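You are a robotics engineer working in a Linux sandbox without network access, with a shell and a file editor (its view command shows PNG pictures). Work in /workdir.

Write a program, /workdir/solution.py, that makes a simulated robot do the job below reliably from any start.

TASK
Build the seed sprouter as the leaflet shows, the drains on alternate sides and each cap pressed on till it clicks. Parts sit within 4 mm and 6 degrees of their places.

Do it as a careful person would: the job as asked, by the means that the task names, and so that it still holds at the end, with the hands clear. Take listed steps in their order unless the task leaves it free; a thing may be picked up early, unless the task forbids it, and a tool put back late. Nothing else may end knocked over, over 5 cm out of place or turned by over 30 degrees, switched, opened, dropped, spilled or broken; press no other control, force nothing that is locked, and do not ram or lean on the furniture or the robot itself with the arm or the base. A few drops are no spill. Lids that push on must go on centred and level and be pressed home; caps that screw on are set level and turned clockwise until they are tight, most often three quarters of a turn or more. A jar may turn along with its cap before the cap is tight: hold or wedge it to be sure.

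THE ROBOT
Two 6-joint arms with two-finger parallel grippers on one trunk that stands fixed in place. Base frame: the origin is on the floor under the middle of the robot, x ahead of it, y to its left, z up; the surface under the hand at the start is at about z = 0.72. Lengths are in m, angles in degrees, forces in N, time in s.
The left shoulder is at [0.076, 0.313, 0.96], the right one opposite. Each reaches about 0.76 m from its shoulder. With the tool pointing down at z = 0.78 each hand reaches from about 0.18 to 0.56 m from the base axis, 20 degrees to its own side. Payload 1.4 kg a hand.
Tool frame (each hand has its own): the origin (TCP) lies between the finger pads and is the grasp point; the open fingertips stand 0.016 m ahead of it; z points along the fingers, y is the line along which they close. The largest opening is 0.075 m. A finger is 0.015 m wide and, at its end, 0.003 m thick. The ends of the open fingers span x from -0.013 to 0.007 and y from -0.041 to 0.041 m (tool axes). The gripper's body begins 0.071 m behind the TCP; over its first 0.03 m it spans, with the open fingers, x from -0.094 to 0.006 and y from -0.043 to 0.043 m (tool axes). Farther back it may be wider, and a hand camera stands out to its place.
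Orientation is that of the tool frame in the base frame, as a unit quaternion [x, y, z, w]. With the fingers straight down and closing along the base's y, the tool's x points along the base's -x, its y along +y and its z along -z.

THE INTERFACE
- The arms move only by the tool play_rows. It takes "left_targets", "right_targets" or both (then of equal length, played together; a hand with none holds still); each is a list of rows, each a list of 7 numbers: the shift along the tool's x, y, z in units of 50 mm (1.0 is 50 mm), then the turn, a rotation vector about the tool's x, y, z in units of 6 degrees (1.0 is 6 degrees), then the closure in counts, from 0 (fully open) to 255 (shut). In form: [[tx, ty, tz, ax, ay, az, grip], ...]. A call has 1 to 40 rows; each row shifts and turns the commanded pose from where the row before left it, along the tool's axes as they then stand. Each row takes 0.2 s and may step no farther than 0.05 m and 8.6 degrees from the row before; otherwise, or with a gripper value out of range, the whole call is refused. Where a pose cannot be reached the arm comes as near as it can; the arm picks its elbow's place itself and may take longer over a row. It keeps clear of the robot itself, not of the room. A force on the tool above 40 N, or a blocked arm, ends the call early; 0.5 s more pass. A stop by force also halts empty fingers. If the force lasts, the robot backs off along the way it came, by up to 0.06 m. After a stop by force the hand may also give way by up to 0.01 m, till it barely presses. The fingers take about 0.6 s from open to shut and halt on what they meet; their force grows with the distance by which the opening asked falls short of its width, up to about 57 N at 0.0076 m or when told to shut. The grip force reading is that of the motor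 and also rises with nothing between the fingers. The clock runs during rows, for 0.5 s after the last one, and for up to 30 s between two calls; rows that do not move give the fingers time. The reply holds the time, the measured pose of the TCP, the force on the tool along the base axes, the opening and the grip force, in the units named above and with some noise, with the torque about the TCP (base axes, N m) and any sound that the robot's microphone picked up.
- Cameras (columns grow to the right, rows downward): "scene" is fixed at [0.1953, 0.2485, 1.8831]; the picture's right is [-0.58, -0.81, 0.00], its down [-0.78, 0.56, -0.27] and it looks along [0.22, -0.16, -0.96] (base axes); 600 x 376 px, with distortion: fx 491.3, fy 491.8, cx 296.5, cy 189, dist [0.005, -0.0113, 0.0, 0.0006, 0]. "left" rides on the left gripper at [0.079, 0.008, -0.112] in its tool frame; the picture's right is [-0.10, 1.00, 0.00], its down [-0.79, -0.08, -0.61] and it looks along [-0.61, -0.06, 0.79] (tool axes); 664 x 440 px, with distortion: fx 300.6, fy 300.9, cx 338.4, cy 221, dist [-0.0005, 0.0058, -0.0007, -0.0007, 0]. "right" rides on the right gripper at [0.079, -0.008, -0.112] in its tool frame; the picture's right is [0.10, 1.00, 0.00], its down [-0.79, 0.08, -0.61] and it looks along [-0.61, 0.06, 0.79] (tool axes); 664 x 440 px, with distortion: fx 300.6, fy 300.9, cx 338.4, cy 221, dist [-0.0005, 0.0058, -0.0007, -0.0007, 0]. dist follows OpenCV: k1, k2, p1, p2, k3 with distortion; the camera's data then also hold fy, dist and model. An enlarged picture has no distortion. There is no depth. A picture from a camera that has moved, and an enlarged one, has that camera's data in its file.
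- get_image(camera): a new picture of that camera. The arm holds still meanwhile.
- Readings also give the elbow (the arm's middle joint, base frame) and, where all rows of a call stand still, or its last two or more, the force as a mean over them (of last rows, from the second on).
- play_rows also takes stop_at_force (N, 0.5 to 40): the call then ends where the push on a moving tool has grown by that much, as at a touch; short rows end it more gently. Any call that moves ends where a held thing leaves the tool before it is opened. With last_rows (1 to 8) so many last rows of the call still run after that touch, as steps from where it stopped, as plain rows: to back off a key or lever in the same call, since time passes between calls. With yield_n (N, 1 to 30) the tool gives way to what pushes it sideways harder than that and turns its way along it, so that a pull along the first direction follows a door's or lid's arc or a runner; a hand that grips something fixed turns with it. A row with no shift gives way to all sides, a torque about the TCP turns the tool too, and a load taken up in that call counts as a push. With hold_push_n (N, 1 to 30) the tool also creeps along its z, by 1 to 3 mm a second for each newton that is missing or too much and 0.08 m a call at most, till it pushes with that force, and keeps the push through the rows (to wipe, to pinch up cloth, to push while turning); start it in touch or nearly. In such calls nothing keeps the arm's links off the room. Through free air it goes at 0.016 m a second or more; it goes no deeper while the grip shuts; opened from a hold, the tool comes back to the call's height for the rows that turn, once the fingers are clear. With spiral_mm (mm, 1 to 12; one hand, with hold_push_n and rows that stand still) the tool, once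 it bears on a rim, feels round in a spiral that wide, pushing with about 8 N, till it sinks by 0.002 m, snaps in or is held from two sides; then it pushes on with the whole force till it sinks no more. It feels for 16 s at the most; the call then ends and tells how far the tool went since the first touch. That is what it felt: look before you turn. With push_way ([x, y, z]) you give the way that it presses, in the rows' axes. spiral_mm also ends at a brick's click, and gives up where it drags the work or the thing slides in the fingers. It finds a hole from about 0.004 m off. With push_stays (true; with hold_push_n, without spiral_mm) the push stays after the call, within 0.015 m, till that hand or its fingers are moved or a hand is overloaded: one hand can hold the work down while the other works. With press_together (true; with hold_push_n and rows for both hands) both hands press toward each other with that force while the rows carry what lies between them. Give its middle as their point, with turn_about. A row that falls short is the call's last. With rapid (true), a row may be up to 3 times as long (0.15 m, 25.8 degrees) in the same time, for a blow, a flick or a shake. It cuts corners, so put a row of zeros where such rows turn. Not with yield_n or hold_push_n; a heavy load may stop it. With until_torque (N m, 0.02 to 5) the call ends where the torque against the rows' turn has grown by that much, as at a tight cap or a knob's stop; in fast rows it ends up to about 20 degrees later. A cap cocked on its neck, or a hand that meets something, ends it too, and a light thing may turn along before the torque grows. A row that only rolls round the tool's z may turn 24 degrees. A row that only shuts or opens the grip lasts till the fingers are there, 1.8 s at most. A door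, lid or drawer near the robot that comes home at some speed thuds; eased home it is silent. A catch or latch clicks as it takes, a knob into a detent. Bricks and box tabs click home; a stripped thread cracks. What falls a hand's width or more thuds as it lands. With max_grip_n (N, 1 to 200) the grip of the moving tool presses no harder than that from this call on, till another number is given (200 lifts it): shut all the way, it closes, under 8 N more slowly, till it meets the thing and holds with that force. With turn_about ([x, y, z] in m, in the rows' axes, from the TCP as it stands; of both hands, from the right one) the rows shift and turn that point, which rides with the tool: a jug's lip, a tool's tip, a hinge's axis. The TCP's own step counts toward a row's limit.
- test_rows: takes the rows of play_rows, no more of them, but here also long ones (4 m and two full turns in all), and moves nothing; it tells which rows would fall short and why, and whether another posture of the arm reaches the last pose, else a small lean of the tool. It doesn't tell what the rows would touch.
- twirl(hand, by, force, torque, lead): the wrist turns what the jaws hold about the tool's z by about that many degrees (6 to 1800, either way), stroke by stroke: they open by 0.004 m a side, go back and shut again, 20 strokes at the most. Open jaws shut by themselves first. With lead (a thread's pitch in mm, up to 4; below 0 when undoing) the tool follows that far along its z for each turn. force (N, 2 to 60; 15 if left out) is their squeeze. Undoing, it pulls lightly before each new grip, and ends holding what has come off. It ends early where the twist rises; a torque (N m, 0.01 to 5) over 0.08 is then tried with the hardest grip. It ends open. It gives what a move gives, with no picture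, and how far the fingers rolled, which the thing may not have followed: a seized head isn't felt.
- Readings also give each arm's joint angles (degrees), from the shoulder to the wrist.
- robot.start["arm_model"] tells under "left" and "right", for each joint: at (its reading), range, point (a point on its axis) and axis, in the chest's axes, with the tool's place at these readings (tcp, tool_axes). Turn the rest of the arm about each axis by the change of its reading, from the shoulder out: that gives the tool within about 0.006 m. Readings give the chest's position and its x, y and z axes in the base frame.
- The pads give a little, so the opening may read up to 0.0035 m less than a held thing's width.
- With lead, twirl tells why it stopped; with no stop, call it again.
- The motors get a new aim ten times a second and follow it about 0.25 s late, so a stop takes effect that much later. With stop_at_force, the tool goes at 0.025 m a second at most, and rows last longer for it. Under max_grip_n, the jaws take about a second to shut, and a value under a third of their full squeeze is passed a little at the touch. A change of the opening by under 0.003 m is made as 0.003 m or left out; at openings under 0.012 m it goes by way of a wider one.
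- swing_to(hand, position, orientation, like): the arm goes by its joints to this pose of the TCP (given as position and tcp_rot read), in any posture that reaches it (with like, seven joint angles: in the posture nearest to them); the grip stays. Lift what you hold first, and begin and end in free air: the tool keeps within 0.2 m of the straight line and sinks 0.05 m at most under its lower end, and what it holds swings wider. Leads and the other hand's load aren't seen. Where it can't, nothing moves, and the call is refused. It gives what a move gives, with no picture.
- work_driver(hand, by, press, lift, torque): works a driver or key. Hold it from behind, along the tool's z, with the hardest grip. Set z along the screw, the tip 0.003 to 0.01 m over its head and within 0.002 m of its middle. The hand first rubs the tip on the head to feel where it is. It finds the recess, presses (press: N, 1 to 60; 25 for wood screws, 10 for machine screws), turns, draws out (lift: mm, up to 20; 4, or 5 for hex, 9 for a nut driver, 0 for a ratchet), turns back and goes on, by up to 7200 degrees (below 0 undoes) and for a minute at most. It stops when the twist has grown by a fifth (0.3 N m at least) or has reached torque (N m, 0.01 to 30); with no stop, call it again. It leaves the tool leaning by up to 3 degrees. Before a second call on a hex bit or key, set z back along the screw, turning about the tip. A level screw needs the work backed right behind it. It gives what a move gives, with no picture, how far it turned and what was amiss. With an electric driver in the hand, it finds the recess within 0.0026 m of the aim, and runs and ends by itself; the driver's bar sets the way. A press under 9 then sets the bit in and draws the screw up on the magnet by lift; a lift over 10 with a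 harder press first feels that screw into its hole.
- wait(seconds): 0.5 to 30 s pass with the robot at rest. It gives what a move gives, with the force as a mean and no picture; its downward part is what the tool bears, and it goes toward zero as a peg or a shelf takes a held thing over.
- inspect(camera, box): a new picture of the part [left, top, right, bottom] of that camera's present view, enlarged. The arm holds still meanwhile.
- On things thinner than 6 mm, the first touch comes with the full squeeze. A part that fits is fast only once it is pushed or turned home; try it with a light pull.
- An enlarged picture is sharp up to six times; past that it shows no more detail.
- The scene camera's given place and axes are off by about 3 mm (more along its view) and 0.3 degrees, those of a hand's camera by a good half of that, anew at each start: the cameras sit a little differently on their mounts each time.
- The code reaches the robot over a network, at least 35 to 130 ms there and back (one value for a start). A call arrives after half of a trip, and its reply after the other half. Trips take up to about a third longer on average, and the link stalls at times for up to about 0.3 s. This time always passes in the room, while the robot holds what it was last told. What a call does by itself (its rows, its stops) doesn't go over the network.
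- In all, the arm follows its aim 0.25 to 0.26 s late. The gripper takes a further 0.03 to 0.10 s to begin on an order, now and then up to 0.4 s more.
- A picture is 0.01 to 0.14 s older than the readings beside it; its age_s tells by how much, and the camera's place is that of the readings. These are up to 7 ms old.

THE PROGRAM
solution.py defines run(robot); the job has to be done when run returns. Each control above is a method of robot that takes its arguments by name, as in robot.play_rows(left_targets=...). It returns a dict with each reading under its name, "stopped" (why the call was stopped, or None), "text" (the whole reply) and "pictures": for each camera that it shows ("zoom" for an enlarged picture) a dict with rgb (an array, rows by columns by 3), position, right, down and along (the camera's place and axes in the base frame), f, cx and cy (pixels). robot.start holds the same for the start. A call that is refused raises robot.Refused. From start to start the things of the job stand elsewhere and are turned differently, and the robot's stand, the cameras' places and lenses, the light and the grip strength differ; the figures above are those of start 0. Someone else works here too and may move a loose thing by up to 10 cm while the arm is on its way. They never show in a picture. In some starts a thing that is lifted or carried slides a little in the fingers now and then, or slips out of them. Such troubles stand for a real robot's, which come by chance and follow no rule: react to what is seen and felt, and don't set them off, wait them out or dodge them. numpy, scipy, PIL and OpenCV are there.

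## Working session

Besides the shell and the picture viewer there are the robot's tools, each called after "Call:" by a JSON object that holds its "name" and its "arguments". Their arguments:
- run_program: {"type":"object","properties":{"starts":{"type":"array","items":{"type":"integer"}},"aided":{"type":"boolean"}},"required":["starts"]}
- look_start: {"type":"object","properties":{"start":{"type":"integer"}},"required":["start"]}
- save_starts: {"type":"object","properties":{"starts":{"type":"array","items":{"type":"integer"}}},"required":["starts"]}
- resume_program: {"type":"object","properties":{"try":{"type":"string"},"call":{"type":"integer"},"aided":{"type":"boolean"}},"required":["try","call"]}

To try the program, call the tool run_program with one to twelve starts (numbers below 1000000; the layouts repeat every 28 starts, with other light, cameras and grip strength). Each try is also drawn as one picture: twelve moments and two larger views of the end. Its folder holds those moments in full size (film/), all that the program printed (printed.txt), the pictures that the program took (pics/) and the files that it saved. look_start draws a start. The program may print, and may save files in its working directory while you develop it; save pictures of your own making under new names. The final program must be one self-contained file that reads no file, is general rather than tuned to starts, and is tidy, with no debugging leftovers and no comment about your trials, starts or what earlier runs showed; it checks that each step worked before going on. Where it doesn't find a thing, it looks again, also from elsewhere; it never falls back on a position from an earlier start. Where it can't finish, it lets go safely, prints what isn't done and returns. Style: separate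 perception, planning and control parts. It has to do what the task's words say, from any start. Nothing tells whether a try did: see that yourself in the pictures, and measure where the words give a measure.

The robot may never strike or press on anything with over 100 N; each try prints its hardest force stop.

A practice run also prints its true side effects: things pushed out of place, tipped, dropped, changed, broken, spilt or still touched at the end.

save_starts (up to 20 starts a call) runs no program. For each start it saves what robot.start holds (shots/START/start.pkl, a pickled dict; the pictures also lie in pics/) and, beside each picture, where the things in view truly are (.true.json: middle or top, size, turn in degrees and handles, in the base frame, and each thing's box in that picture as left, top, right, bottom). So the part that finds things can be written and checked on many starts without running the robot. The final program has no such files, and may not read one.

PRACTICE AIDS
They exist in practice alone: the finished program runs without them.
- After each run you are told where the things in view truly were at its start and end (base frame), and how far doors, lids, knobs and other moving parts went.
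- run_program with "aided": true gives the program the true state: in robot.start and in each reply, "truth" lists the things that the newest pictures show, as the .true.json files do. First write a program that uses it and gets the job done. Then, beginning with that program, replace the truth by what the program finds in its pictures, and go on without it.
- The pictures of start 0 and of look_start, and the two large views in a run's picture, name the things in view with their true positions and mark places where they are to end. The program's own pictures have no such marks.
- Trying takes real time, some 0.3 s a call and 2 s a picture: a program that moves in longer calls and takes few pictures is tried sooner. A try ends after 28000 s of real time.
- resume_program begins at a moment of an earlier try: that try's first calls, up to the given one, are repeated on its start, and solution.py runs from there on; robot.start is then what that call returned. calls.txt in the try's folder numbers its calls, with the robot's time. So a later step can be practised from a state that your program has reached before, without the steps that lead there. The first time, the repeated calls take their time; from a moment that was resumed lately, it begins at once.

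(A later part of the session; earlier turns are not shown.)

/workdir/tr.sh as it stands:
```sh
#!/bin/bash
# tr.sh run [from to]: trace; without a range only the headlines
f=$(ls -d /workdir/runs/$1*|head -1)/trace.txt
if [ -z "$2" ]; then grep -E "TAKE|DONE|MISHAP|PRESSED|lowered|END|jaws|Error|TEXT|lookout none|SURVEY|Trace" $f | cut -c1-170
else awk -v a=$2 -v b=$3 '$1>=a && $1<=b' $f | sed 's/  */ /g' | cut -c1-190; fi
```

View /workdir/tmp/a.png

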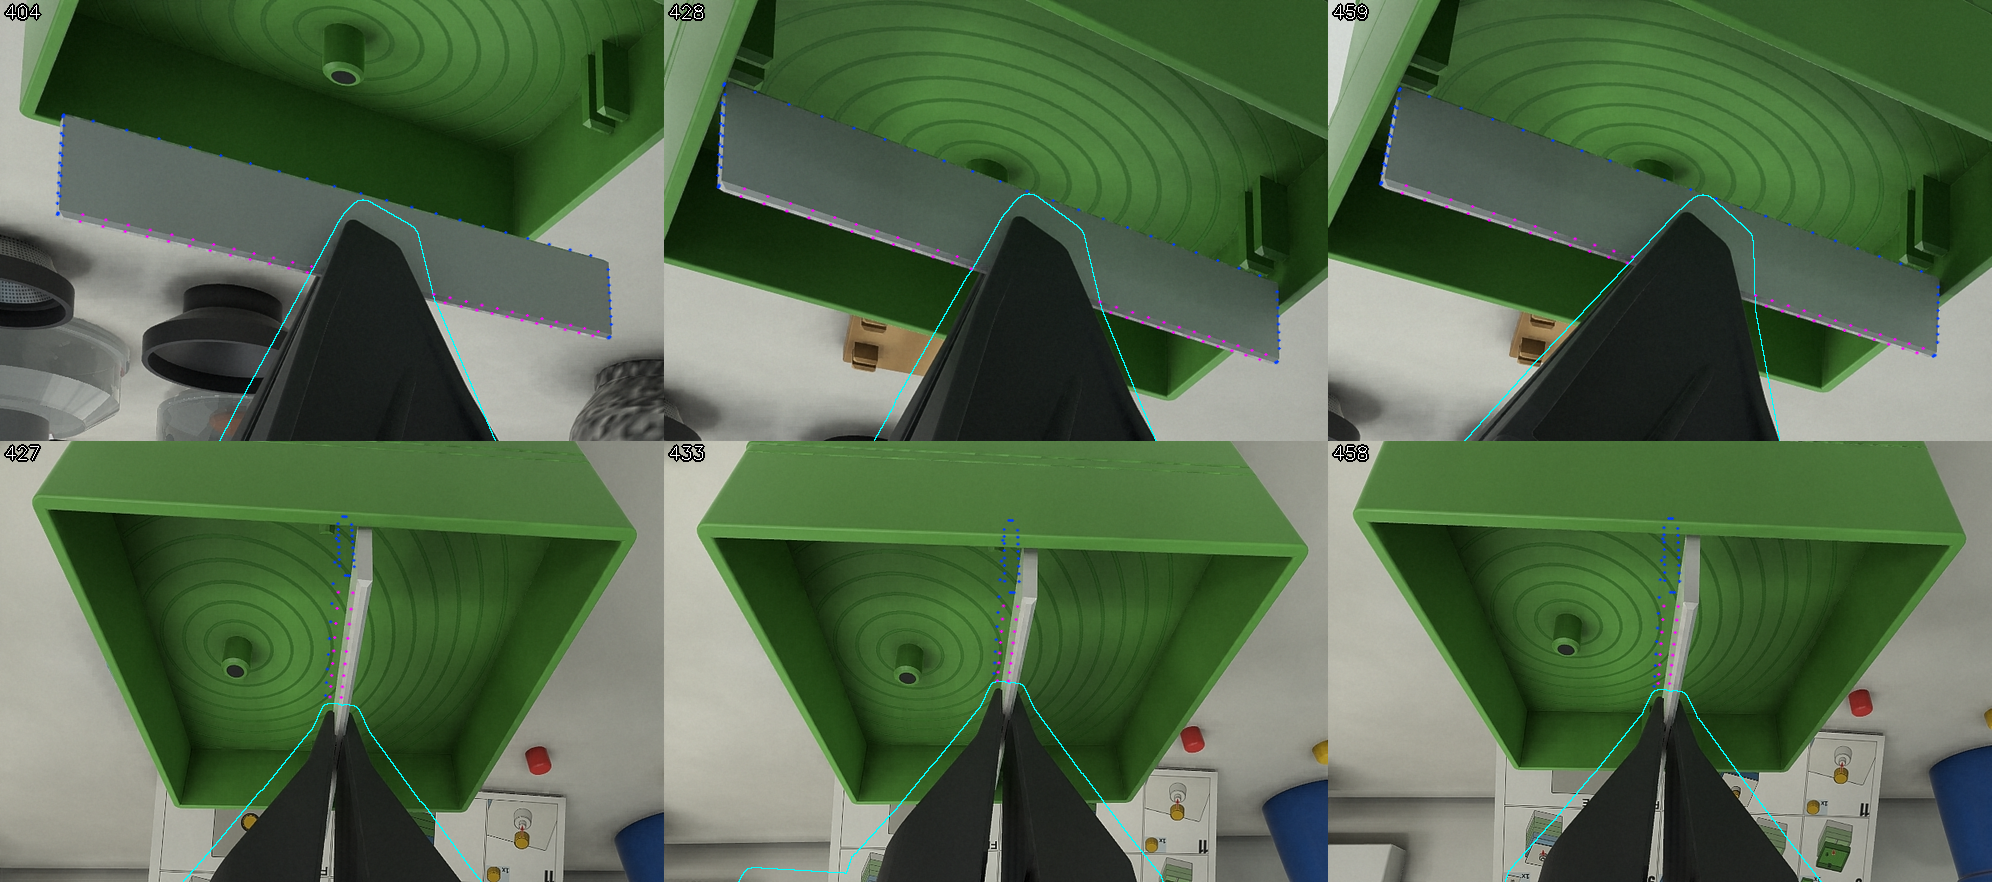

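```bash
cd /workdir && grep -h "held off" -B60 runs/011_start*/trace.txt | grep -E "held off|TAKE" | awk '/TAKE/{n=$4" "$5; l=$0; sub(/.*lean/,"lean",l)} /held/{sub(/.*plan/,""); print n, l, $0}' | sort | awk '{printf "%s;  ", $0} NR%2==0{print ""}' | cut -c1-200; ./tr.sh 011_start3 318 338 | cut -c1-150;  ./tr.sh 011_start3 536 568 | cut -c1-150
```

```text
divider (323,-296,-0.0 lean 20 cost 1.5   [0.1 0.2 0.2|0.1 -0.2 0.2];  divider (323,-296,-0.0 lean 30 cost 3.5   [1.0 0.1 0.7|0.2 -0.1 -0.0];  
divider (324,-295,-0.0 lean 20 cost 1.5   [0.1 0.4 0.1|-0.1 0.1 -0.3];  divider (395,-304,-0.0 lean 20 cost 1.7   [0.8 0.7 -0.2|-0.9 0.1 -0.2];  
divider (396,-304,-0.0 lean 20 cost 1.5   [0.8 1.9 -0.7|-0.2 0.1 -0.2];  divider (398,-304,-0.0 lean 10 cost 1.4   [0.2 0.6 -1.1|-0.0 -0.2 -0.4];  
divider (414,-234,-0.1 lean 45 cost 3.0   [-0.1 1.1 -0.6|-0.0 0.0 -0.0];  divider (414,-234,-0.1 lean 45 cost 3.4   [0.2 -1.5 -0.2|-0.5 -0.0 0.1];  
divider (415,-233,-0.1 lean 38 cost 2.6   [2.2 -0.3 0.2|-0.2 0.2 0.1];  divider (505,-307,-0.1 lean 20 cost 2.4   [-1.2 0.2 0.2|-0.3 0.2 0.1];  
divider (505,-308,-0.1 lean 20 cost 1.4   [-0.1 1.2 -0.2|-0.1 -0.2 -0.2];  divider (506,-309,-0.1 lean 10 cost 1.2   [0.5 -0.3 -1.0|0.1 -0.3 -0.1];  
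lid (573,-200,0.0 lean 30 cost 3.0   [-0.6 0.3 -0.5|0.0 0.2 0.2];  seed tray lean 0 cost 1.0   [0.3 -0.2 -0.4|-0.1 0.0 0.1];  
seed tray lean 0 cost 1.1   [-0.1 -0.8 -0.3|0.1 0.3 0.1];  seed tray lean 0 cost 1.3   [-0.6 0.3 0.0|-0.2 -0.1 0.0];  
seed tray lean 10 cost 1.1   [-1.6 0.1 -0.9|-0.1 -0.3 0.1];  seed tray lean 10 cost 1.2   [-0.3 -0.1 -1.6|0.0 0.1 0.1];  
seed tray lean 10 cost 1.2   [0.4 -0.1 -0.8|-0.0 0.2 0.1];  seed tray lean 10 cost 1.5   [-0.5 -0.5 -0.1|0.3 -0.2 0.1];  
seed tray lean 10 cost 1.8   [-0.0 -0.1 0.6|0.1 -0.0 -0.1];  seed tray lean 20 cost 1.3   [-0.6 -0.0 -1.0|0.1 -0.0 -0.2];  
seed tray lean 20 cost 2.0   [0.2 0.1 -0.4|-0.1 0.1 0.1];  seed tray lean 30 cost 1.8   [0.7 -0.1 1.6|0.1 -0.2 -0.0];  
seed tray lean 38 cost 3.2   [0.3 0.1 -0.4|-0.1 0.2 0.0];  seed tray lean 45 cost 7.1 RELAY  [0.1 0.5 -0.8|0.2 -0.1 0.1];  
siphon cap lean 0 cost 1.5   [1.2 0.2 0.0|0.0 0.2 0.1];  siphon cap lean 0 cost 1.6   [0.6 0.0 0.3|-0.0 0.0 -0.0];  
siphon cap lean 0 cost 2.0   [0.5 -0.4 1.7|0.1 -0.1 -0.6];  siphon cap lean 10 cost 1.7   [0.2 -0.3 1.3|0.0 -0.1 -0.6];  
siphon cap lean 10 cost 1.7   [0.3 -0.0 -0.5|0.1 0.4 0.7];  siphon cap lean 10 cost 1.7   [0.3 -1.3 1.7|0.6 0.3 0.3];  
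siphon cap lean 10 cost 1.7   [0.4 -0.0 1.2|-0.0 0.3 -0.1];  siphon cap lean 20 cost 2.2   [0.9 -0.0 -0.7|0.2 0.4 0.1];  
siphon cap lean 20 cost 2.5   [0.3 -0.2 -0.4|0.2 -0.1 0.3];  siphon cap lean 30 cost 2.8   [-0.2 -0.2 -1.3|0.5 0.0 0.7];  
siphon cap lean 30 cost 2.8   [-0.3 -0.1 -0.6|0.3 0.1 0.6];  siphon cap lean 30 cost 3.5   [1.2 -0.2 -0.1|0.2 0.4 -0.4];  
siphon cap lean 45 cost 4.8   [-2.2 -0.2 8.2|4.5 5.9 5.2];  siphon cap lean 45 cost 4.9   [-1.1 -0.1 -1.8|0.4 -0.2 0.1];  
vent cap lean 20 cost 2.8   [-0.2 0.1 -0.6|0.0 0.7 0.4];  water tray lean 0 cost 5.0 RELAY  [1.2 0.2 -0.7|-0.0 -0.1 0.0];  
water tray lean 0 cost 5.1 RELAY  [0.4 0.2 -0.2|0.1 -0.3 0.1];  water tray lean 0 cost 5.2 RELAY  [1.1 -0.1 0.5|0.2 -0.0 -0.2];  
water tray lean 10 cost 1.2   [0.6 0.1 -0.8|-0.2 0.1 0.1];  water tray lean 20 cost 1.4   [0.2 -0.1 0.2|0.1 0.2 -0.1];  
water tray lean 20 cost 1.4   [1.0 -0.1 -0.3|0.2 0.2 -0.1];  
 318 346.9 fit l x5.6 siphon cap n86 m0.67 0.00 r0.00 [-0.1 0.4 0.4|0.6 0.1 -0.2] sd [0.8 1.4 1.2|1.5 1.1 27.3]
 318 346.9 fit l x5.6 siphon cap n85 m0.65 0.00 r0.00 [-0.5 0.7 0.9|1.2 0.3 -0.3] sd [2.9 3.2 3.1|3.2 3.0 27.4]
 318 346.9 DONE siphon cap rel [-0.1 -0.1 0.4|-0.0 0.3 0.0] at (478,125,85.3 y60.1 t0.5)
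 318 346.9 TAKE seed tray (644,49,-0.0 y-169.3 t0.0) right lean 45 cost 7.1 RELAY
 319 356.7 play l 12 d=311.2 g163 z=274.9 F [2.3, -0.6, 1.0] o=27.0 
 320 357.9 play r 2 d=0.0 g194 z=253.3 F [1.3, 0.8, 1.7] o=18.0 
 321 360.7 play r 11 d=173.0 g194 z=117.2 F [2.9, 0.9, 0.3] o=18.0 
 322 360.7 fit r x1.9 seed tray n166 m0.86 0.53 r0.94 [-1.8 2.2 1.1|0.5 0.0 -0.4] sd [4.4 4.1 3.7|1.1 1.1 1.1]
 322 360.7 fit r x1.9 seed tray n166 m0.86 0.53 r0.94 [-1.8 2.2 1.1|0.5 0.0 -0.4] sd [6.1 5.9 3.7|1.1 1.1 3.0]
 323 363.1 play r 8 d=43.2 g194 z=73.8 F [0.9, 0.4, 0.0] o=18.0 
 324 363.1 fit r x1.9 seed tray n157 m0.80 0.60 r0.88 [-1.3 -0.0 -0.1|-0.0 0.2 -0.1] sd [2.0 1.8 1.8|0.6 0.6 0.6]
 324 363.1 fit r x1.9 seed tray n157 m0.80 0.60 r0.88 [-1.4 -0.1 -0.0|-0.0 0.2 -0.1] sd [4.7 4.6 1.8|0.6 0.6 2.9]
 325 365.3 play r 7 d=30.1 g194 z=44.2 F [-0.6, -0.4, 2.2] o=18.0 
 326 365.3 fit r x1.9 seed tray n143 m0.77 0.68 r0.00 [-0.6 -0.8 -0.1|0.0 0.2 -0.1] sd [1.5 1.3 1.4|0.5 0.5 0.5]
 326 365.3 fit r x1.9 seed tray n143 m0.77 0.69 r0.00 [-0.7 -0.9 -0.1|0.0 0.2 -0.1] sd [4.5 4.4 1.4|0.5 0.5 2.9]
 327 366.7 play r 2 d=0.0 g255 z=43.5 F [-4.5, -2.8, 1.4] o=2.3 
 328 368.9 play r 8 d=70.0 g255 z=106.2 F [1.2, 0.7, -2.6] o=2.3 
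 329 368.9 fit r x1.9 seed tray n100 m0.91 0.75 r0.00 [-1.1 2.5 0.5|-0.3 -0.1 -0.4] sd [1.9 3.6 1.6|1.5 1.5 1.5]
 329 368.9 jaws right 1.4
 329 368.9 held off plan [0.1 0.5 -0.8|0.2 -0.1 0.1]
 330 373.6 play r 18 d=335.8 g255 z=111.5 F [-0.7, 0.6, 1.0] o=2.3 
 331 373.6 fit r x1.9 seed tray n104 m0.88 0.77 r0.00 [-0.1 -0.1 -0.2|-0.2 -0.0 -0.1] sd [0.9 0.9 0.5|0.3 0.4 0.7]
 331 373.6 fit r x1.9 seed tray n104 m0.87 0.72 r0.00 [-0.3 0.1 -0.1|-0.2 -0.1 -0.5] sd [3.2 3.2 4.3|5.0 5.1 1.2]
 331 373.6 bring to 6.0 from [-1.4 -2.2 70.9|-0.3 0.0 -0.5]
 332 376.4 play r 10 d=64.9 g255 z=46.4 F [-0.8, 0.0, 0.5] o=2.3 
 333 378.1 play r 6 d=1.6 g255 z=47.5 F [-1.8, -1.2, 4.4] o=2.3 
 333 378.1 LOWER from [1.7 2.6 7.6|0.6 -0.5 0.1]
 334 379.1 play r 2 d=8.0 g255 z=48.3 F [-2.4, -2.2, 11.9] o=2.3 
 334 379.1 lowered [10.3 11.2 9.6|2.7 -2.4 0.2] lag 8.8
 334 379.1 let go at [10.3 11.2 9.6|2.7 -2.4 0.2]
 335 380.1 play r 2 d=8.8 g255 z=48.1 F [0.2, 2.2, -3.2] o=2.3 
 336 381.3 play r 2 d=0.0 g207 z=48.6 F [-0.3, -0.8, 0.0] o=14.2 
 337 383.5 play r 8 d=70.0 g207 z=118.4 F [-0.3, -0.3, -2.1] o=14.2 
 338 383.5 fit r x1.9 seed tray n170 m0.92 0.50 r0.94 [-7.5 -7.9 4.6|0.4 0.3 0.4] sd [6.1 6.0 3.4|1.1 1.1 3.0]
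 338 383.5 TAKE seed tray (287,7,0.0 y-134.7 t0.0) left lean 20 cost 1.3 
 536 639.1 play r 12 d=315.5 g255 z=354.1 F [-4.1, -2.7, -2.8] o=0.0 
 537 639.1 fit r x3.0 water tray n140 m0.92 0.77 r0.84 [1.7 0.3 0.8|0.2 -0.1 -0.1] sd [5.6 4.9 4.5|1.1 1.1 1.1]
 538 645.9 play l 26 d=223.1 g255 z=232.2 F [-2.3, 2.1, 0.1] o=17.7 
 539 645.9 fit l x4.3 siphon cap n48 m0.98 0.00 r0.00 [-0.2 -0.0 -0.0|0.0 0.1 0.0] sd [1.4 0.7 0.6|1.4 1.3 27.9]
 539 645.9 bring to 55.0 from [-0.9 1.5 57.6|-0.4 0.6 -0.0]
 540 645.9 fit l x1.4 water tray n147 m0.80 0.37 r0.82 [0.3 -0.3 -2.1|0.2 -0.1 -0.0] sd [3.5 3.5 3.1|1.1 1.1 1.1]
 540 645.9 fit l x1.4 water tray n147 m0.80 0.37 r0.82 [0.3 -0.3 -2.1|0.2 -0.1 -0.0] sd [5.5 5.5 3.1|1.1 1.1 3.0]
 541 645.9 fit r x6.0 siphon cap n25 m0.99 0.00 r0.00 [0.1 -0.0 -0.1|-0.1 -0.1 -0.0] sd [1.6 1.2 1.2|1.3 1.2 27.8]
 541 645.9 bring to 26.0 from [-1.0 2.0 59.6|-0.5 0.7 -0.0]
 542 648.4 play l 7 d=33.7 g255 z=198.4 F [1.1, -0.2, 1.3] o=17.7 
 543 648.4 fit l x1.3 water tray n139 m0.81 0.75 r0.69 [-0.0 0.2 -0.5|0.1 0.0 0.1] sd [1.9 1.9 1.8|0.7 0.7 0.7]
 543 648.4 fit l x1.3 water tray n139 m0.81 0.76 r0.69 [-0.0 0.2 -0.5|0.1 0.0 0.1] sd [4.7 4.6 1.8|0.7 0.7 2.9]
 544 648.4 fit r x6.0 siphon cap n26 m0.98 0.00 r0.00 [-0.4 -0.0 -0.0|0.1 0.1 -0.0] sd [1.3 1.3 1.1|1.2 1.1 27.9]
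 544 648.4 bring to 16.0 from [1.1 -0.4 25.8|-0.3 -0.3 0.0]
 545 650.3 play l 5 d=9.8 g255 z=189.7 F [0.5, 0.1, 1.4] o=17.7 
 546 652.1 play l 6 d=1.7 g255 z=187.9 F [-1.9, 1.6, 1.1] o=17.7 
 547 652.1 fit l x1.3 water tray n137 m0.69 0.67 r0.60 [0.4 1.4 -0.2|0.1 0.0 0.2] sd [1.4 1.4 1.3|0.5 0.5 0.6]
 547 652.1 fit l x1.3 water tray n137 m0.68 0.66 r0.61 [0.4 1.4 -0.2|0.1 0.0 0.2] sd [4.5 4.5 1.3|0.6 0.5 2.9]
 548 652.1 fit r x6.1 siphon cap n26 m0.95 0.00 r0.00 [-0.2 -0.2 -0.2|0.2 0.1 -0.1] sd [1.3 1.3 1.1|1.2 1.1 27.8]
 548 652.1 bring to 16.0 from [0.8 -0.0 15.2|0.2 0.3 0.0]
 549 654.2 play l 6 d=1.2 g255 z=190.5 F [-0.4, -0.2, 1.5] o=17.7 
 550 656.0 play l 6 d=2.1 g255 z=187.7 F [0.0, -0.1, 0.8] o=17.7 
 551 656.0 fit l x1.3 water tray n137 m0.69 0.66 r0.57 [0.1 0.1 0.1|0.0 0.1 0.1] sd [1.2 1.1 1.1|0.5 0.4 0.6]
 551 656.0 fit l x1.3 water tray n137 m0.69 0.66 r0.56 [0.1 0.1 0.1|0.1 0.1 0.1] sd [4.4 4.4 1.1|0.5 0.5 2.9]
 552 656.0 fit r x6.0 siphon cap n25 m0.95 0.00 r0.00 [0.3 -0.0 0.2|0.3 0.0 0.1] sd [1.2 1.3 1.2|1.2 1.1 27.8]
 552 656.0 LOWER from [0.2 0.3 15.0|-0.1 -0.2 0.0]
 553 657.3 play l 2 d=8.0 g255 z=179.4 F [2.5, -1.8, -0.1] o=17.7 
 554 658.3 play l 2 d=8.0 g255 z=173.4 F [-1.2, -0.2, 5.0] o=17.7 
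 555 659.3 play l 2 d=4.0 g255 z=172.7 F [-4.7, 0.0, 10.6] o=17.7 
 555 659.3 lowered [2.7 0.8 0.0|0.4 -1.1 0.0] lag 5.3
 556 659.3 fit r x6.0 siphon cap n22 m0.95 0.00 r0.00 [1.1 0.1 0.9|0.1 0.0 -0.2] sd [1.8 1.9 1.8|1.3 1.2 27.8]
 557 659.3 fit l x1.3 water tray n112 m0.77 0.93 r0.00 [1.5 0.1 -0.7|0.1 0.6 0.4] sd [1.1 1.3 1.2|0.6 0.6 0.6]
 557 659.3 fit l x1.3 water tray n113 m0.79 0.93 r0.00 [1.7 -0.1 -0.8|0.1 0.6 0.5] sd [4.4 4.4 1.2|0.6 0.6 2.9]
 558 660.6 play l 2 d=4.0 g255 z=172.5 F [-5.7, 0.2, 12.7] o=17.7 
 559 661.6 play l 2 d=4.0 g255 z=172.5 F [-6.0, 0.2, 15.2] o=17.7 
 560 662.6 play l 2 d=4.0 g255 z=172.7 F [-6.9, 1.6, 16.8] o=17.7 
 561 663.5 play l 2 d=4.0 g255 z=171.9 F [-6.1, 0.6, 18.6] o=17.7 
 561 663.5 TEXT heard: snap
 561 663.5 PRESSED clicked True lag 20.7 F [-6.1 0.6 18.6]
 561 663.5 let go at [18.4 1.0 0.9|0.5 -6.5 0.0]
 562 664.7 play l 3 d=20.7 g255 z=174.2 F [-0.5, -1.1, 0.2] o=17.7 
 563 665.7 play l 2 d=0.0 g163 z=172.1 F [-3.0, 1.9, 0.7] o=27.8 
 564 667.7 play l 7 d=55.0 g163 z=224.2 F [0.2, 0.2, -2.1] o=27.8 
 565 667.7 fit r x3.0 water tray n170 m0.69 0.42 r0.51 [-3.7 1.6 -0.6|0.3 0.6 0.1] sd [1.5 1.4 1.2|0.4 0.5 0.4]
 565 667.7 fit r x3.0 water tray n169 m0.94 0.61 r0.68 [-5.0 0.3 0.4|0.0 0.1 -0.6] sd [4.5 4.5 1.2|0.4 0.5 2.9]
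 566 667.7 fit l x1.3 water tray n145 m0.84 0.07 r0.73 [0.6 0.8 0.4|-0.1 -0.4 -0.0] sd [3.1 3.1 2.6|0.9 0.9 1.0]
 566 667.7 fit l x1.3 water tray n145 m0.84 0.07 r0.73 [0.6 0.8 0.4|-0.1 -0.4 -0.0] sd [5.3 5.3 2.6|0.9 0.9 3.0]
 567 667.7 fit r x6.0 siphon cap n81 m0.04 0.00 r0.00 [-0.9 0.4 -0.1|0.1 0.2 0.1] sd [2.3 2.3 2.2|3.5 1.8 27.7]
 567 667.7 fit r x6.0 siphon cap n76 m0.03 0.00 r0.00 [-3.0 1.5 -0.3|0.1 0.3 0.1] sd [3.7 3.7 3.6|4.5 3.4 27.9]
 568 667.7 fit l x4.8 siphon cap n73 m0.22 0.00 r0.00 [-0.3 2.8 -0.7|0.4 0.2 -0.2] sd [2.3 2.3 2.1|3.5 1.8 27.7]
 568 667.7 fit l x4.8 siphon cap n68 m0.18 0.00 r0.00 [-1.5 3.8 -1.1|0.4 -0.1 -0.1] sd [3.7 3.7 3.5|4.5 3.4 27.9]
 568 667.7 MISHAP the siphon cap does not sit right
 568 667.7 TAKE siphon cap (498,127,156.1 y90.2 t6.1) left lean 20 cost 3.3 
```

```bash
cd /workdir && wc -l dev/p[0-9]*_*.py && cat build.sh tr.sh
```

```text
  432 dev/p1_geometry.py
  226 dev/p2_fit.py
  100 dev/p3_find.py
  309 dev/p4_world.py
  297 dev/p5_plan.py
   92 dev/p6_motion.py
  277 dev/p7_job.py
 1733 total
#!/bin/bash
# build.sh [final|extra.py]
cd /workdir/dev
python3 - "$@" <<'P'
import glob,sys
s='\n\n\n'.join(open(f).read().strip('\n') for f in sorted(glob.glob('p[0-9]*_*.py')))+'\n'
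if sys.argv[1:]!=['final']:
    for f in sys.argv[1:]: s+='\n\n'+open(f).read()
    s+=open('trace.py').read()
open('/workdir/solution.py','w').write(s); compile(s,'solution.py','exec'); print(len(s.split('\n')),'lines')
P
#!/bin/bash
# tr.sh run [from to]: trace; without a range only the headlines
f=$(ls -d /workdir/runs/$1*|head -1)/trace.txt
if [ -z "$2" ]; then grep -E "TAKE|DONE|MISHAP|PRESSED|lowered|END|jaws|Error|TEXT|lookout none|SURVEY|Trace" $f | cut -c1-170
else awk -v a=$2 -v b=$3 '$1>=a && $1<=b' $f | sed 's/  */ /g' | cut -c1-190; fi
```

```bash
cd /workdir && cat dev/p1_geometry.py
```

```text
"""Builds the seed sprouter: dish, three seed trays, water tray, lid, dividers and caps.

The file has four parts. Geometry holds the parts' and the gripper's measures. Perception finds
the parts in pictures and fits their edges. Planning chooses grasps and paths. Control moves the
arms, checks each step and runs the job.
"""
import copy
import functools
import itertools
import math

import cv2
import numpy as np
from scipy.linalg import block_diag
from scipy.spatial import ConvexHull, cKDTree
from scipy.spatial.transform import Rotation

# ======================================================================================
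# Geometry
# ======================================================================================

MM = 0.001
DEG = math.pi / 180
TABLE = 0.72
HANDS = ("left", "right")
UP = np.array([0.0, 0.0, 1.0])


def rot(vector):
    return cv2.Rodrigues(np.array(vector, float))[0]


def rotvec(matrix):
    return Rotation.from_matrix(matrix).as_rotvec()


def rot_z(angle):
    c, s = math.cos(angle), math.sin(angle)
    return np.array([[c, -s, 0.0], [s, c, 0.0], [0.0, 0.0, 1.0]])


def rot_y(angle):
    c, s = math.cos(angle), math.sin(angle)
    return np.array([[c, 0.0, s], [0.0, 1.0, 0.0], [-s, 0.0, c]])


def pose(turn=None, place=(0.0, 0.0, 0.0)):
    result = np.eye(4)
    if turn is not None:
        result[:3, :3] = turn
    result[:3, 3] = place
    return result


def inverse(frame):
    return pose(frame[:3, :3].T, -frame[:3, :3].T @ frame[:3, 3])


def apply(frame, points):
    """Points carried by a frame, or by each of an array of frames."""
    if frame.ndim == 2:
        return np.asarray(points, float) @ frame[:3, :3].T + frame[:3, 3]
    return points @ frame[:, :3, :3].transpose(0, 2, 1) + frame[:, None, :3, 3]


def shifted(frame, shift):
    result = frame.copy()
    result[..., :3, 3] += shift
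    return result


def nudged(frame, step):
    """The frame after a step (shift, rotation vector) in base axes about its own origin."""
    return pose(rot(step[3:]) @ frame[:3, :3], frame[:3, 3] + step[:3])


def step_between(start, end):
    """The step for which nudged(start, step) is end."""
    return np.r_[end[:3, 3] - start[:3, 3], rotvec(end[:3, :3] @ start[:3, :3].T)]


def upright(x, y, z, yaw=0.0):
    return pose(rot_z(yaw), (x, y, z))


def yaw_of(frame):
    return math.atan2(frame[1, 0] - frame[0, 1], frame[0, 0] + frame[1, 1])


def tilt_of(frame):
    return math.acos(min(1.0, max(-1.0, frame[2, 2])))


def levelled(frame, z=None):
    return upright(frame[0, 3], frame[1, 3], frame[2, 3] if z is None else z, yaw_of(frame))


def wrap(angle, period=2 * math.pi):
    return (angle + period / 2) % period - period / 2


def length(vector):
    return float(np.linalg.norm(vector))


def skew(v):
    return np.array([[0.0, -v[2], v[1]], [v[2], 0.0, -v[0]], [-v[1], v[0], 0.0]])


def tool_pose(place, heading, lean=0.0):
    """Fingers down, camera on the side opposite to the heading, tips leaning toward the heading."""
    return pose(rot_z(heading) @ rot_y(-lean) @ np.diag([-1.0, 1.0, -1.0]), place)


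def spread(shift, turn):
    """Covariance of a step from its standard deviations (one number or three for each half)."""
    return np.diag(np.r_[np.ones(3) * shift, np.ones(3) * turn] ** 2)


def lever(origin, point):
    """Turns a step of a body, taken about origin, into the same step taken about point."""
    result = np.eye(6)
    result[:3, 3:] = -skew(np.asarray(point) - origin)
    return result


class Box:
    def __init__(self, low, high):
        self.low, self.high = np.array(low) * MM, np.array(high) * MM

    def crossing(self, points, ways):
        """Where along the rays they enter and leave the box."""
        ways = np.where(np.abs(ways) < 1e-9, 1e-9, ways)
        a, b = (self.low + 0.2 * MM - points) / ways, (self.high - 0.2 * MM - points) / ways
        return np.minimum(a, b).max(1), np.maximum(a, b).min(1)

    def distance(self, points):
        over = np.maximum(self.low - points, points - self.high)
        return np.linalg.norm(np.maximum(over, 0), axis=-1) + np.minimum(over.max(-1), 0)


class Cylinder:
    """Upright, with its axis at x = offset."""

    def __init__(self, radius, bottom, top, offset=0.0):
        self.radius, self.bottom, self.top = radius * MM, bottom * MM, top * MM
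        self.axis = np.array([offset * MM, 0.0])

    def crossing(self, points, ways):
        p, d = points[:, :2] - self.axis, ways[:, :2]
        a, b = (d * d).sum(1) + 1e-12, (p * d).sum(1)
        square = b * b - a * ((p * p).sum(1) - (self.radius - 0.2 * MM) ** 2)
        root = np.sqrt(np.maximum(square, 0))
        rise = np.where(np.abs(ways[:, 2]) < 1e-9, 1e-9, ways[:, 2])
        u, v = (self.bottom + 0.2 * MM - points[:, 2]) / rise, (self.top - 0.2 * MM - points[:, 2]) / rise
        return np.maximum((-b - root) / a, np.minimum(u, v)), np.minimum((-b + root) / a, np.maximum(u, v))

    def distance(self, points):
        out = np.linalg.norm(points[..., :2] - self.axis, axis=-1) - self.radius
        over = np.maximum(self.bottom - points[..., 2], points[..., 2] - self.top)
        return np.hypot(np.maximum(out, 0), np.maximum(over, 0)) + np.minimum(np.maximum(out, over), 0)


MAIN, MINOR, RING = 0, 1, 2


class Shape:
    """A part's solids and the edges that show in pictures. Measures in mm, origin under its middle.

    The period is the turn after which the part looks the same again; 0 for a round part.
    """

    def __init__(self, name, colour, size, solids, period=360):
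        self.name, self.colour, self.solids = name, colour, solids
        self.period = period * DEG
        self.size = np.array(size) * MM
        self.middle = np.array([0.0, 0.0, self.size[2] / 2])
        self.corners = np.array(list(itertools.product((-0.5, 0.5), (-0.5, 0.5), (0, 1)))) * self.size
        self.points, self.tangents, self.kinds = np.zeros((0, 3)), np.zeros((0, 3)), np.zeros(0, int)
        self.outlines = []

    def add(self, points, tangents, kind):
        self.points = np.vstack([self.points, points * MM])
        self.tangents = np.vstack([self.tangents, tangents])
        self.kinds = np.r_[self.kinds, np.broadcast_to(kind, len(points))]

    def line(self, start, end, count, kind=MAIN):
        start, way = np.array(start, float), np.subtract(end, start)
        share = (np.arange(count)[:, None] + 0.5) / count
        self.add(start + share * way, np.tile(way / length(way), (count, 1)), kind)

    def rectangle(self, half_x, half_y, z, count, kind=MAIN):
        for sign in (-1, 1):
            self.line((sign * half_x, 2 - half_y, z), (sign * half_x, half_y - 2, z), count, kind)
            self.line((2 - half_x, sign * half_y, z), (half_x - 2, sign * half_y, z), count, kind)

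    def circle(self, radius, z, count, kind=MAIN, offset=0.0, within=np.inf):
        angle = np.arange(count) * 2 * math.pi / count
        points = np.c_[offset + radius * np.cos(angle), radius * np.sin(angle), np.full(count, z)]
        keep = np.abs(points[:, :2]).max(1) < within
        self.add(points[keep], np.c_[-np.sin(angle), np.cos(angle), 0 * angle][keep], kind)

    def edges(self, eye):
        """Points, tangents and kinds of the edges, with the round sides' outlines as seen from eye."""
        points, tangents, kinds = [self.points], [self.tangents], [self.kinds]
        for side, count, kind in self.outlines:
            way = eye[:2] - side.axis
            if length(way) > 1.5 * side.radius:
                heights = np.linspace(side.bottom + MM, side.top - MM, count)
                for sign in (-1, 1):
                    angle = math.atan2(way[1], way[0]) + sign * math.acos(side.radius / length(way))
                    foot = side.axis + side.radius * np.array([math.cos(angle), math.sin(angle)])
                    points.append(np.c_[np.tile(foot, (count, 1)), heights])
                    tangents.append(np.tile(UP, (count, 1)))
                    kinds.append(np.full(count, kind))
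        return np.vstack(points), np.vstack(tangents), np.concatenate(kinds)

    def hides(self, points, eye, behind=False):
        """Which points (in the part's frame) the part hides from the eye, or with behind also backs."""
        hidden = np.zeros(len(points), bool)
        for solid in self.solids:
            enter, leave = solid.crossing(points, eye - points)
            hidden |= np.minimum(leave, 1.0) > np.maximum(enter, -10.0 * behind) + 1e-6
        return hidden

    def distance(self, points):
        return np.min([solid.distance(points) for solid in self.solids], axis=0)


OUTER, INNER, FOOT, FLOOR, RIM, DRAIN = 65.0, 62.0, 7.0, 11.0, 42.0, 33.0
HOLDER_SLOTS = (-40, 0, 40)


def walls(bottom, top):
    """Four walls that stop short of the rounded corners."""
    half = OUTER - 1.8
    return [box for low, high in ((-OUTER, -INNER), (INNER, OUTER))
            for box in (Box((low, -half, bottom + 0.5), (high, half, top)), Box((-half, low, bottom + 0.5), (half, high, top)))]


def add_rim(shape, bottom, top):
    shape.rectangle(OUTER - 0.1, OUTER - 0.1, top - 0.1, 22)
    shape.rectangle(INNER, INNER, top - 0.1, 22)
    shape.rectangle(OUTER - 0.1, OUTER - 0.1, bottom + 0.5, 12, MINOR)
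    for x, y in itertools.product((0.9 - OUTER, OUTER - 0.9), repeat=2):
        shape.line((x, y, bottom + 3), (x, y, top - 3), 5, MINOR)


def tray_shape(name, colour, ribs):
    solids = walls(FOOT, RIM) + [Box((-INNER, -INNER, FOOT + 0.5), (INNER, INNER, FLOOR)), Cylinder(5, FLOOR, 22, DRAIN)]
    if ribs:
        solids += [Box((-6, 54, FLOOR), (6, INNER, 32)), Box((-6, -INNER, FLOOR), (6, -54, 32))]
    shape = Shape(name, colour, (130, 130, RIM), solids)
    add_rim(shape, FOOT, RIM)
    shape.circle(3.0, 23.5, 12, MINOR, DRAIN)
    for ring in range(11):
        shape.circle(11.7 + 7.31 * ring, FLOOR + 0.5, 24 + 4 * ring, RING, DRAIN, within=58)
    return shape


def dish_shape():
    shape = Shape("drip dish", "white", (130, 130, 46), walls(0, 46) + [Box((-INNER, -INNER, 0.5), (INNER, INNER, 3))], 90)
    add_rim(shape, 0, 46)
    shape.rectangle(INNER, INNER, 3, 8, MINOR)
    return shape


def lid_shape():
    knob, nipple = Cylinder(16, FLOOR, 29.5), Cylinder(7, 30, 39)
    shape = Shape("lid", "white", (130, 130, 40), [Box((-OUTER, -OUTER, FOOT + 0.4), (OUTER, OUTER, FLOOR)), knob, nipple], 90)
    shape.rectangle(OUTER - 0.1, OUTER - 0.1, FLOOR - 0.1, 26)
    shape.rectangle(OUTER - 0.1, OUTER - 0.1, FOOT + 0.4, 16, MINOR)
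    shape.circle(16, FLOOR, 32, MINOR)
    shape.circle(16, 29.5, 32, MINOR)
    shape.circle(7, 39, 16, MINOR)
    shape.outlines = [(knob, 8, MINOR), (nipple, 4, MINOR)]
    return shape


def cap_shape(name, colour, radius, height):
    side = Cylinder(radius, 0, height - 1.5)
    shape = Shape(name, colour, (2 * radius, 2 * radius, height), [side, Cylinder(radius - 1.5, 0, height)], 0)
    shape.circle(radius, 0, 48)
    shape.circle(radius - 1.5, height, 36)
    shape.outlines = [(side, 12, MAIN)]
    return shape


def divider_shape():
    shape = Shape("divider", "white", (3, 122, 22), [Box((-1.5, -61, 0.3), (1.5, 61, 21.8))], 180)
    for sign in (-1, 1):
        shape.line((sign * 1.5, -59, 21.8), (sign * 1.5, 59, 21.8), 30)
        shape.line((sign * 1.5, -59, 0.3), (sign * 1.5, 59, 0.3), 20, MINOR)
        for z in (0, 22):
            shape.line((-0.6, sign * 61, z), (0.6, sign * 61, z), 3, MINOR)
        for x in (-1.5, 1.5):
            shape.line((x, sign * 61, 2), (x, sign * 61, 20), 8, MINOR)
    return shape


@functools.lru_cache(maxsize=None)
def holder_shape(slots):
    """The wooden holder with dividers standing in these slots."""
    solids = [Box((-58, -45, 0), (58, 45, 8))]
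    solids += [Box((x - 6, y - 6, 8), (x + 6, y + 6, 17)) for x in HOLDER_SLOTS for y in (-36, 36)]
    solids += [Box((x - 1.5, -61, 8.3), (x + 1.5, 61, 29.8)) for x in slots]
    shape = Shape("divider holder", "wood", (116, 122, 30), solids, period=180)
    shape.slots = slots
    shape.rectangle(58, 45, 8, 24)
    shape.rectangle(58, 45, 0, 16, MINOR)
    for x in slots:
        shape.add(DIVIDER.points / MM + (x, 0, 8), DIVIDER.tangents, DIVIDER.kinds)
    return shape


SEED_TRAY = tray_shape("seed tray", "green", ribs=True)
WATER_TRAY = tray_shape("water tray", "blue", ribs=False)
DISH, LID, DIVIDER = dish_shape(), lid_shape(), divider_shape()
SIPHON_CAP, VENT_CAP = cap_shape("siphon cap", "red", 9.5, 20), cap_shape("vent cap", "yellow", 14, 16)
TRAYS, CAPS = (SEED_TRAY, WATER_TRAY), (SIPHON_CAP, VENT_CAP)
STAND = Shape("stand", None, (360, 900, 1400), [Box((-100, -440, 785), (168, 440, 862)), Cylinder(45, 0, 1400, -30)])

# A finger's sections in the tool frame: z, the least and the greatest x, and its thickness (mm).
FINGER = ((16, -4, 6, 3), (0, -13, 6.5, 6), (-30, -33, 7, 17), (-48, -58, 7, 24), (-60, -92, 7, 29), (-71, -94, 7, 29))
# The gripper's body as boxes (mm) with their frames in the tool frame: slide, motor, stalk and camera.
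BODY = (((-94, -48, -101), (8, 48, -66), pose()), ((-76, -32, -200), (-12, 32, -101), pose()),
        ((-12, -20, -136), (80, 20, -107), pose()),
        ((-13, -21, -26), (13, 21, 0), pose(rot_y(-37.6 * DEG), (0.079, 0, -0.112))))
WIDEST = 75 * MM


def gripper_hulls(opening):
    """The fingers and the body as corner points of convex pieces in the tool frame."""
    hulls = []
    for sign in (-1, 1):
        for sections in zip(FINGER, FINGER[1:]):
            hulls.append(np.array([(x * MM, sign * (opening / 2 + y * MM), z * MM)
                                   for z, low, high, thick in sections for x in (low, high) for y in (0, thick)]))
    return hulls + [apply(frame, np.array(list(itertools.product(*zip(low, high)))) * MM) for low, high, frame in BODY]


def skin(corners, spacing, faces):
    """Points on the edges, or on the faces too, of one of the gripper's pieces."""
    block = corners.reshape(2, 2, 2, 3)
    counts = [2 + int(np.linalg.norm(np.diff(block, axis=axis), axis=-1).max() / spacing) for axis in range(3)]
    shares = np.array(list(itertools.product(*(np.linspace(0, 1, count) for count in counts))))
    shares = shares[(shares % 1 == 0).sum(1) >= (1 if faces else 2)]
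    return np.einsum("na,nb,nc,abcd->nd", *(np.c_[1 - share, share] for share in shares.T), block)


@functools.lru_cache(maxsize=None)
def gripper_cloud(opening):
    """Points that cover the gripper in the tool frame, and the room that each needs round it."""
    hulls = gripper_hulls(opening)
    pieces = [(skin(hull, 3.5 * MM if hull[:, 2].min() > -35 * MM else 10 * MM, False), 0.0) for hull in hulls[:-len(BODY)]]
    pieces += [(skin(hull, 18 * MM, True), 3 * MM) for hull in hulls[-len(BODY):]]
    return np.vstack([points for points, _ in pieces]), np.concatenate([np.full(len(points), room) for points, room in pieces])


class Arm:
    """An arm's kinematics. Its joints: swing, shoulder, elbow and wrist pitch, side tilt, and roll.

    The methods take one pose or posture, or arrays of them.
    """

    SHOULDER, UPPER, FORE, WRIST = 0.02, 0.264, 0.2523, 0.0737
    TOOL = np.array([0.044, 0.0, 0.1666])
    LOW = np.array([-100, -85, 20.5, -74, -88, -118]) * DEG
    HIGH = np.array([100, 115, 158, 101.8, 88, 118]) * DEG

    def __init__(self, hand):
        self.side = 1 if hand == "left" else -1
        self.base = np.array([0.06, 0.3 * self.side, 0.96])

    def solve(self, tools):
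        """The joints for tool poses. Out of reach, the elbow's bend comes out below zero."""
        turn = tools[..., :3, :3]
        wrist = tools[..., :3, 3] - turn @ self.TOOL - self.base
        swing = np.arctan2(wrist[..., 1], wrist[..., 0])
        c, s = np.cos(swing)[..., None], np.sin(swing)[..., None]
        ahead, across = c * turn[..., 0, :] + s * turn[..., 1, :], c * turn[..., 1, :] - s * turn[..., 0, :]
        pitch = np.arctan2(ahead[..., 2], turn[..., 2, 2]) % (2 * math.pi)
        out = np.hypot(wrist[..., 0], wrist[..., 1]) - self.SHOULDER - self.WRIST * np.sin(pitch)
        up = wrist[..., 2] - self.WRIST * np.cos(pitch)
        cosine = (out ** 2 + up ** 2 - self.UPPER ** 2 - self.FORE ** 2) / (2 * self.UPPER * self.FORE)
        elbow = np.arccos(np.clip(cosine, -1, 1))
        shoulder = np.arctan2(out, up) - np.arctan2(self.FORE * np.sin(elbow), self.UPPER + self.FORE * np.cos(elbow))
        return np.stack([swing, shoulder, elbow - np.maximum(cosine - 1, 0), pitch - shoulder - elbow,
                         -np.arcsin(np.clip(across[..., 2], -1, 1)), np.arctan2(across[..., 0], across[..., 1])], -1)

    def slack(self, joints):
        """How far the joint nearest to its limit is from it."""
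        return np.minimum(joints - self.LOW, self.HIGH - joints).min(-1)

    def chain(self, joints):
        """The tool's pose, and a point and the direction of each joint's axis."""
        swing, side, roll = joints[..., 0], joints[..., 4, None], joints[..., 5, None]
        outward = np.stack([np.cos(swing), np.sin(swing), 0 * swing], -1)
        normal = np.cross(UP, outward)
        pitches = np.cumsum(joints[..., 1:4], -1)[..., None]
        links = np.sin(pitches) * outward[..., None, :] + np.cos(pitches) * UP
        points = [self.base + 0 * outward, self.base + self.SHOULDER * outward]
        for index, size in enumerate((self.UPPER, self.FORE, self.WRIST)):
            points.append(points[-1] + size * links[..., index, :])
        hinge = np.cross(normal, links[..., 2, :])
        along = np.cos(side) * links[..., 2, :] - np.sin(side) * normal
        x = np.cos(roll) * hinge + np.sin(roll) * np.cross(along, hinge)
        tools = np.zeros(joints.shape[:-1] + (4, 4))
        tools[..., :3, :3] = np.stack([x, np.cross(along, x), along], -1)
        tools[..., :3, 3] = points[-1] + tools[..., :3, :3] @ self.TOOL
        tools[..., 3, 3] = 1
        return tools, np.stack(points + points[-1:], -2), np.stack([UP + 0 * outward, normal, normal, normal, hinge, along], -2)

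    def jacobian(self, joints):
        """The tool's step for a small turn of each joint."""
        tool, points, axes = self.chain(joints)
        return np.vstack([np.cross(axes, tool[:3, 3] - points).T, axes.T])

    def balls(self, joints):
        """Centres of balls of LINK_RADIUS that cover the links from the elbow to the wrist's motors."""
        _, points, axes = self.chain(joints)
        shoulder, elbow, knuckle, wrist = (points[..., index, :] for index in range(1, 5))
        centres = [(shoulder + 2 * elbow) / 3] + [elbow + share * (knuckle - elbow) for share in np.linspace(0, 1, 6)]
        return np.stack(centres + [wrist, wrist - 0.06 * axes[..., 4, :]], -2)


def other_hand(hand):
    return HANDS[1 - HANDS.index(hand)]


LINK_RADIUS = 0.045
ARMS = {hand: Arm(hand) for hand in HANDS}
```

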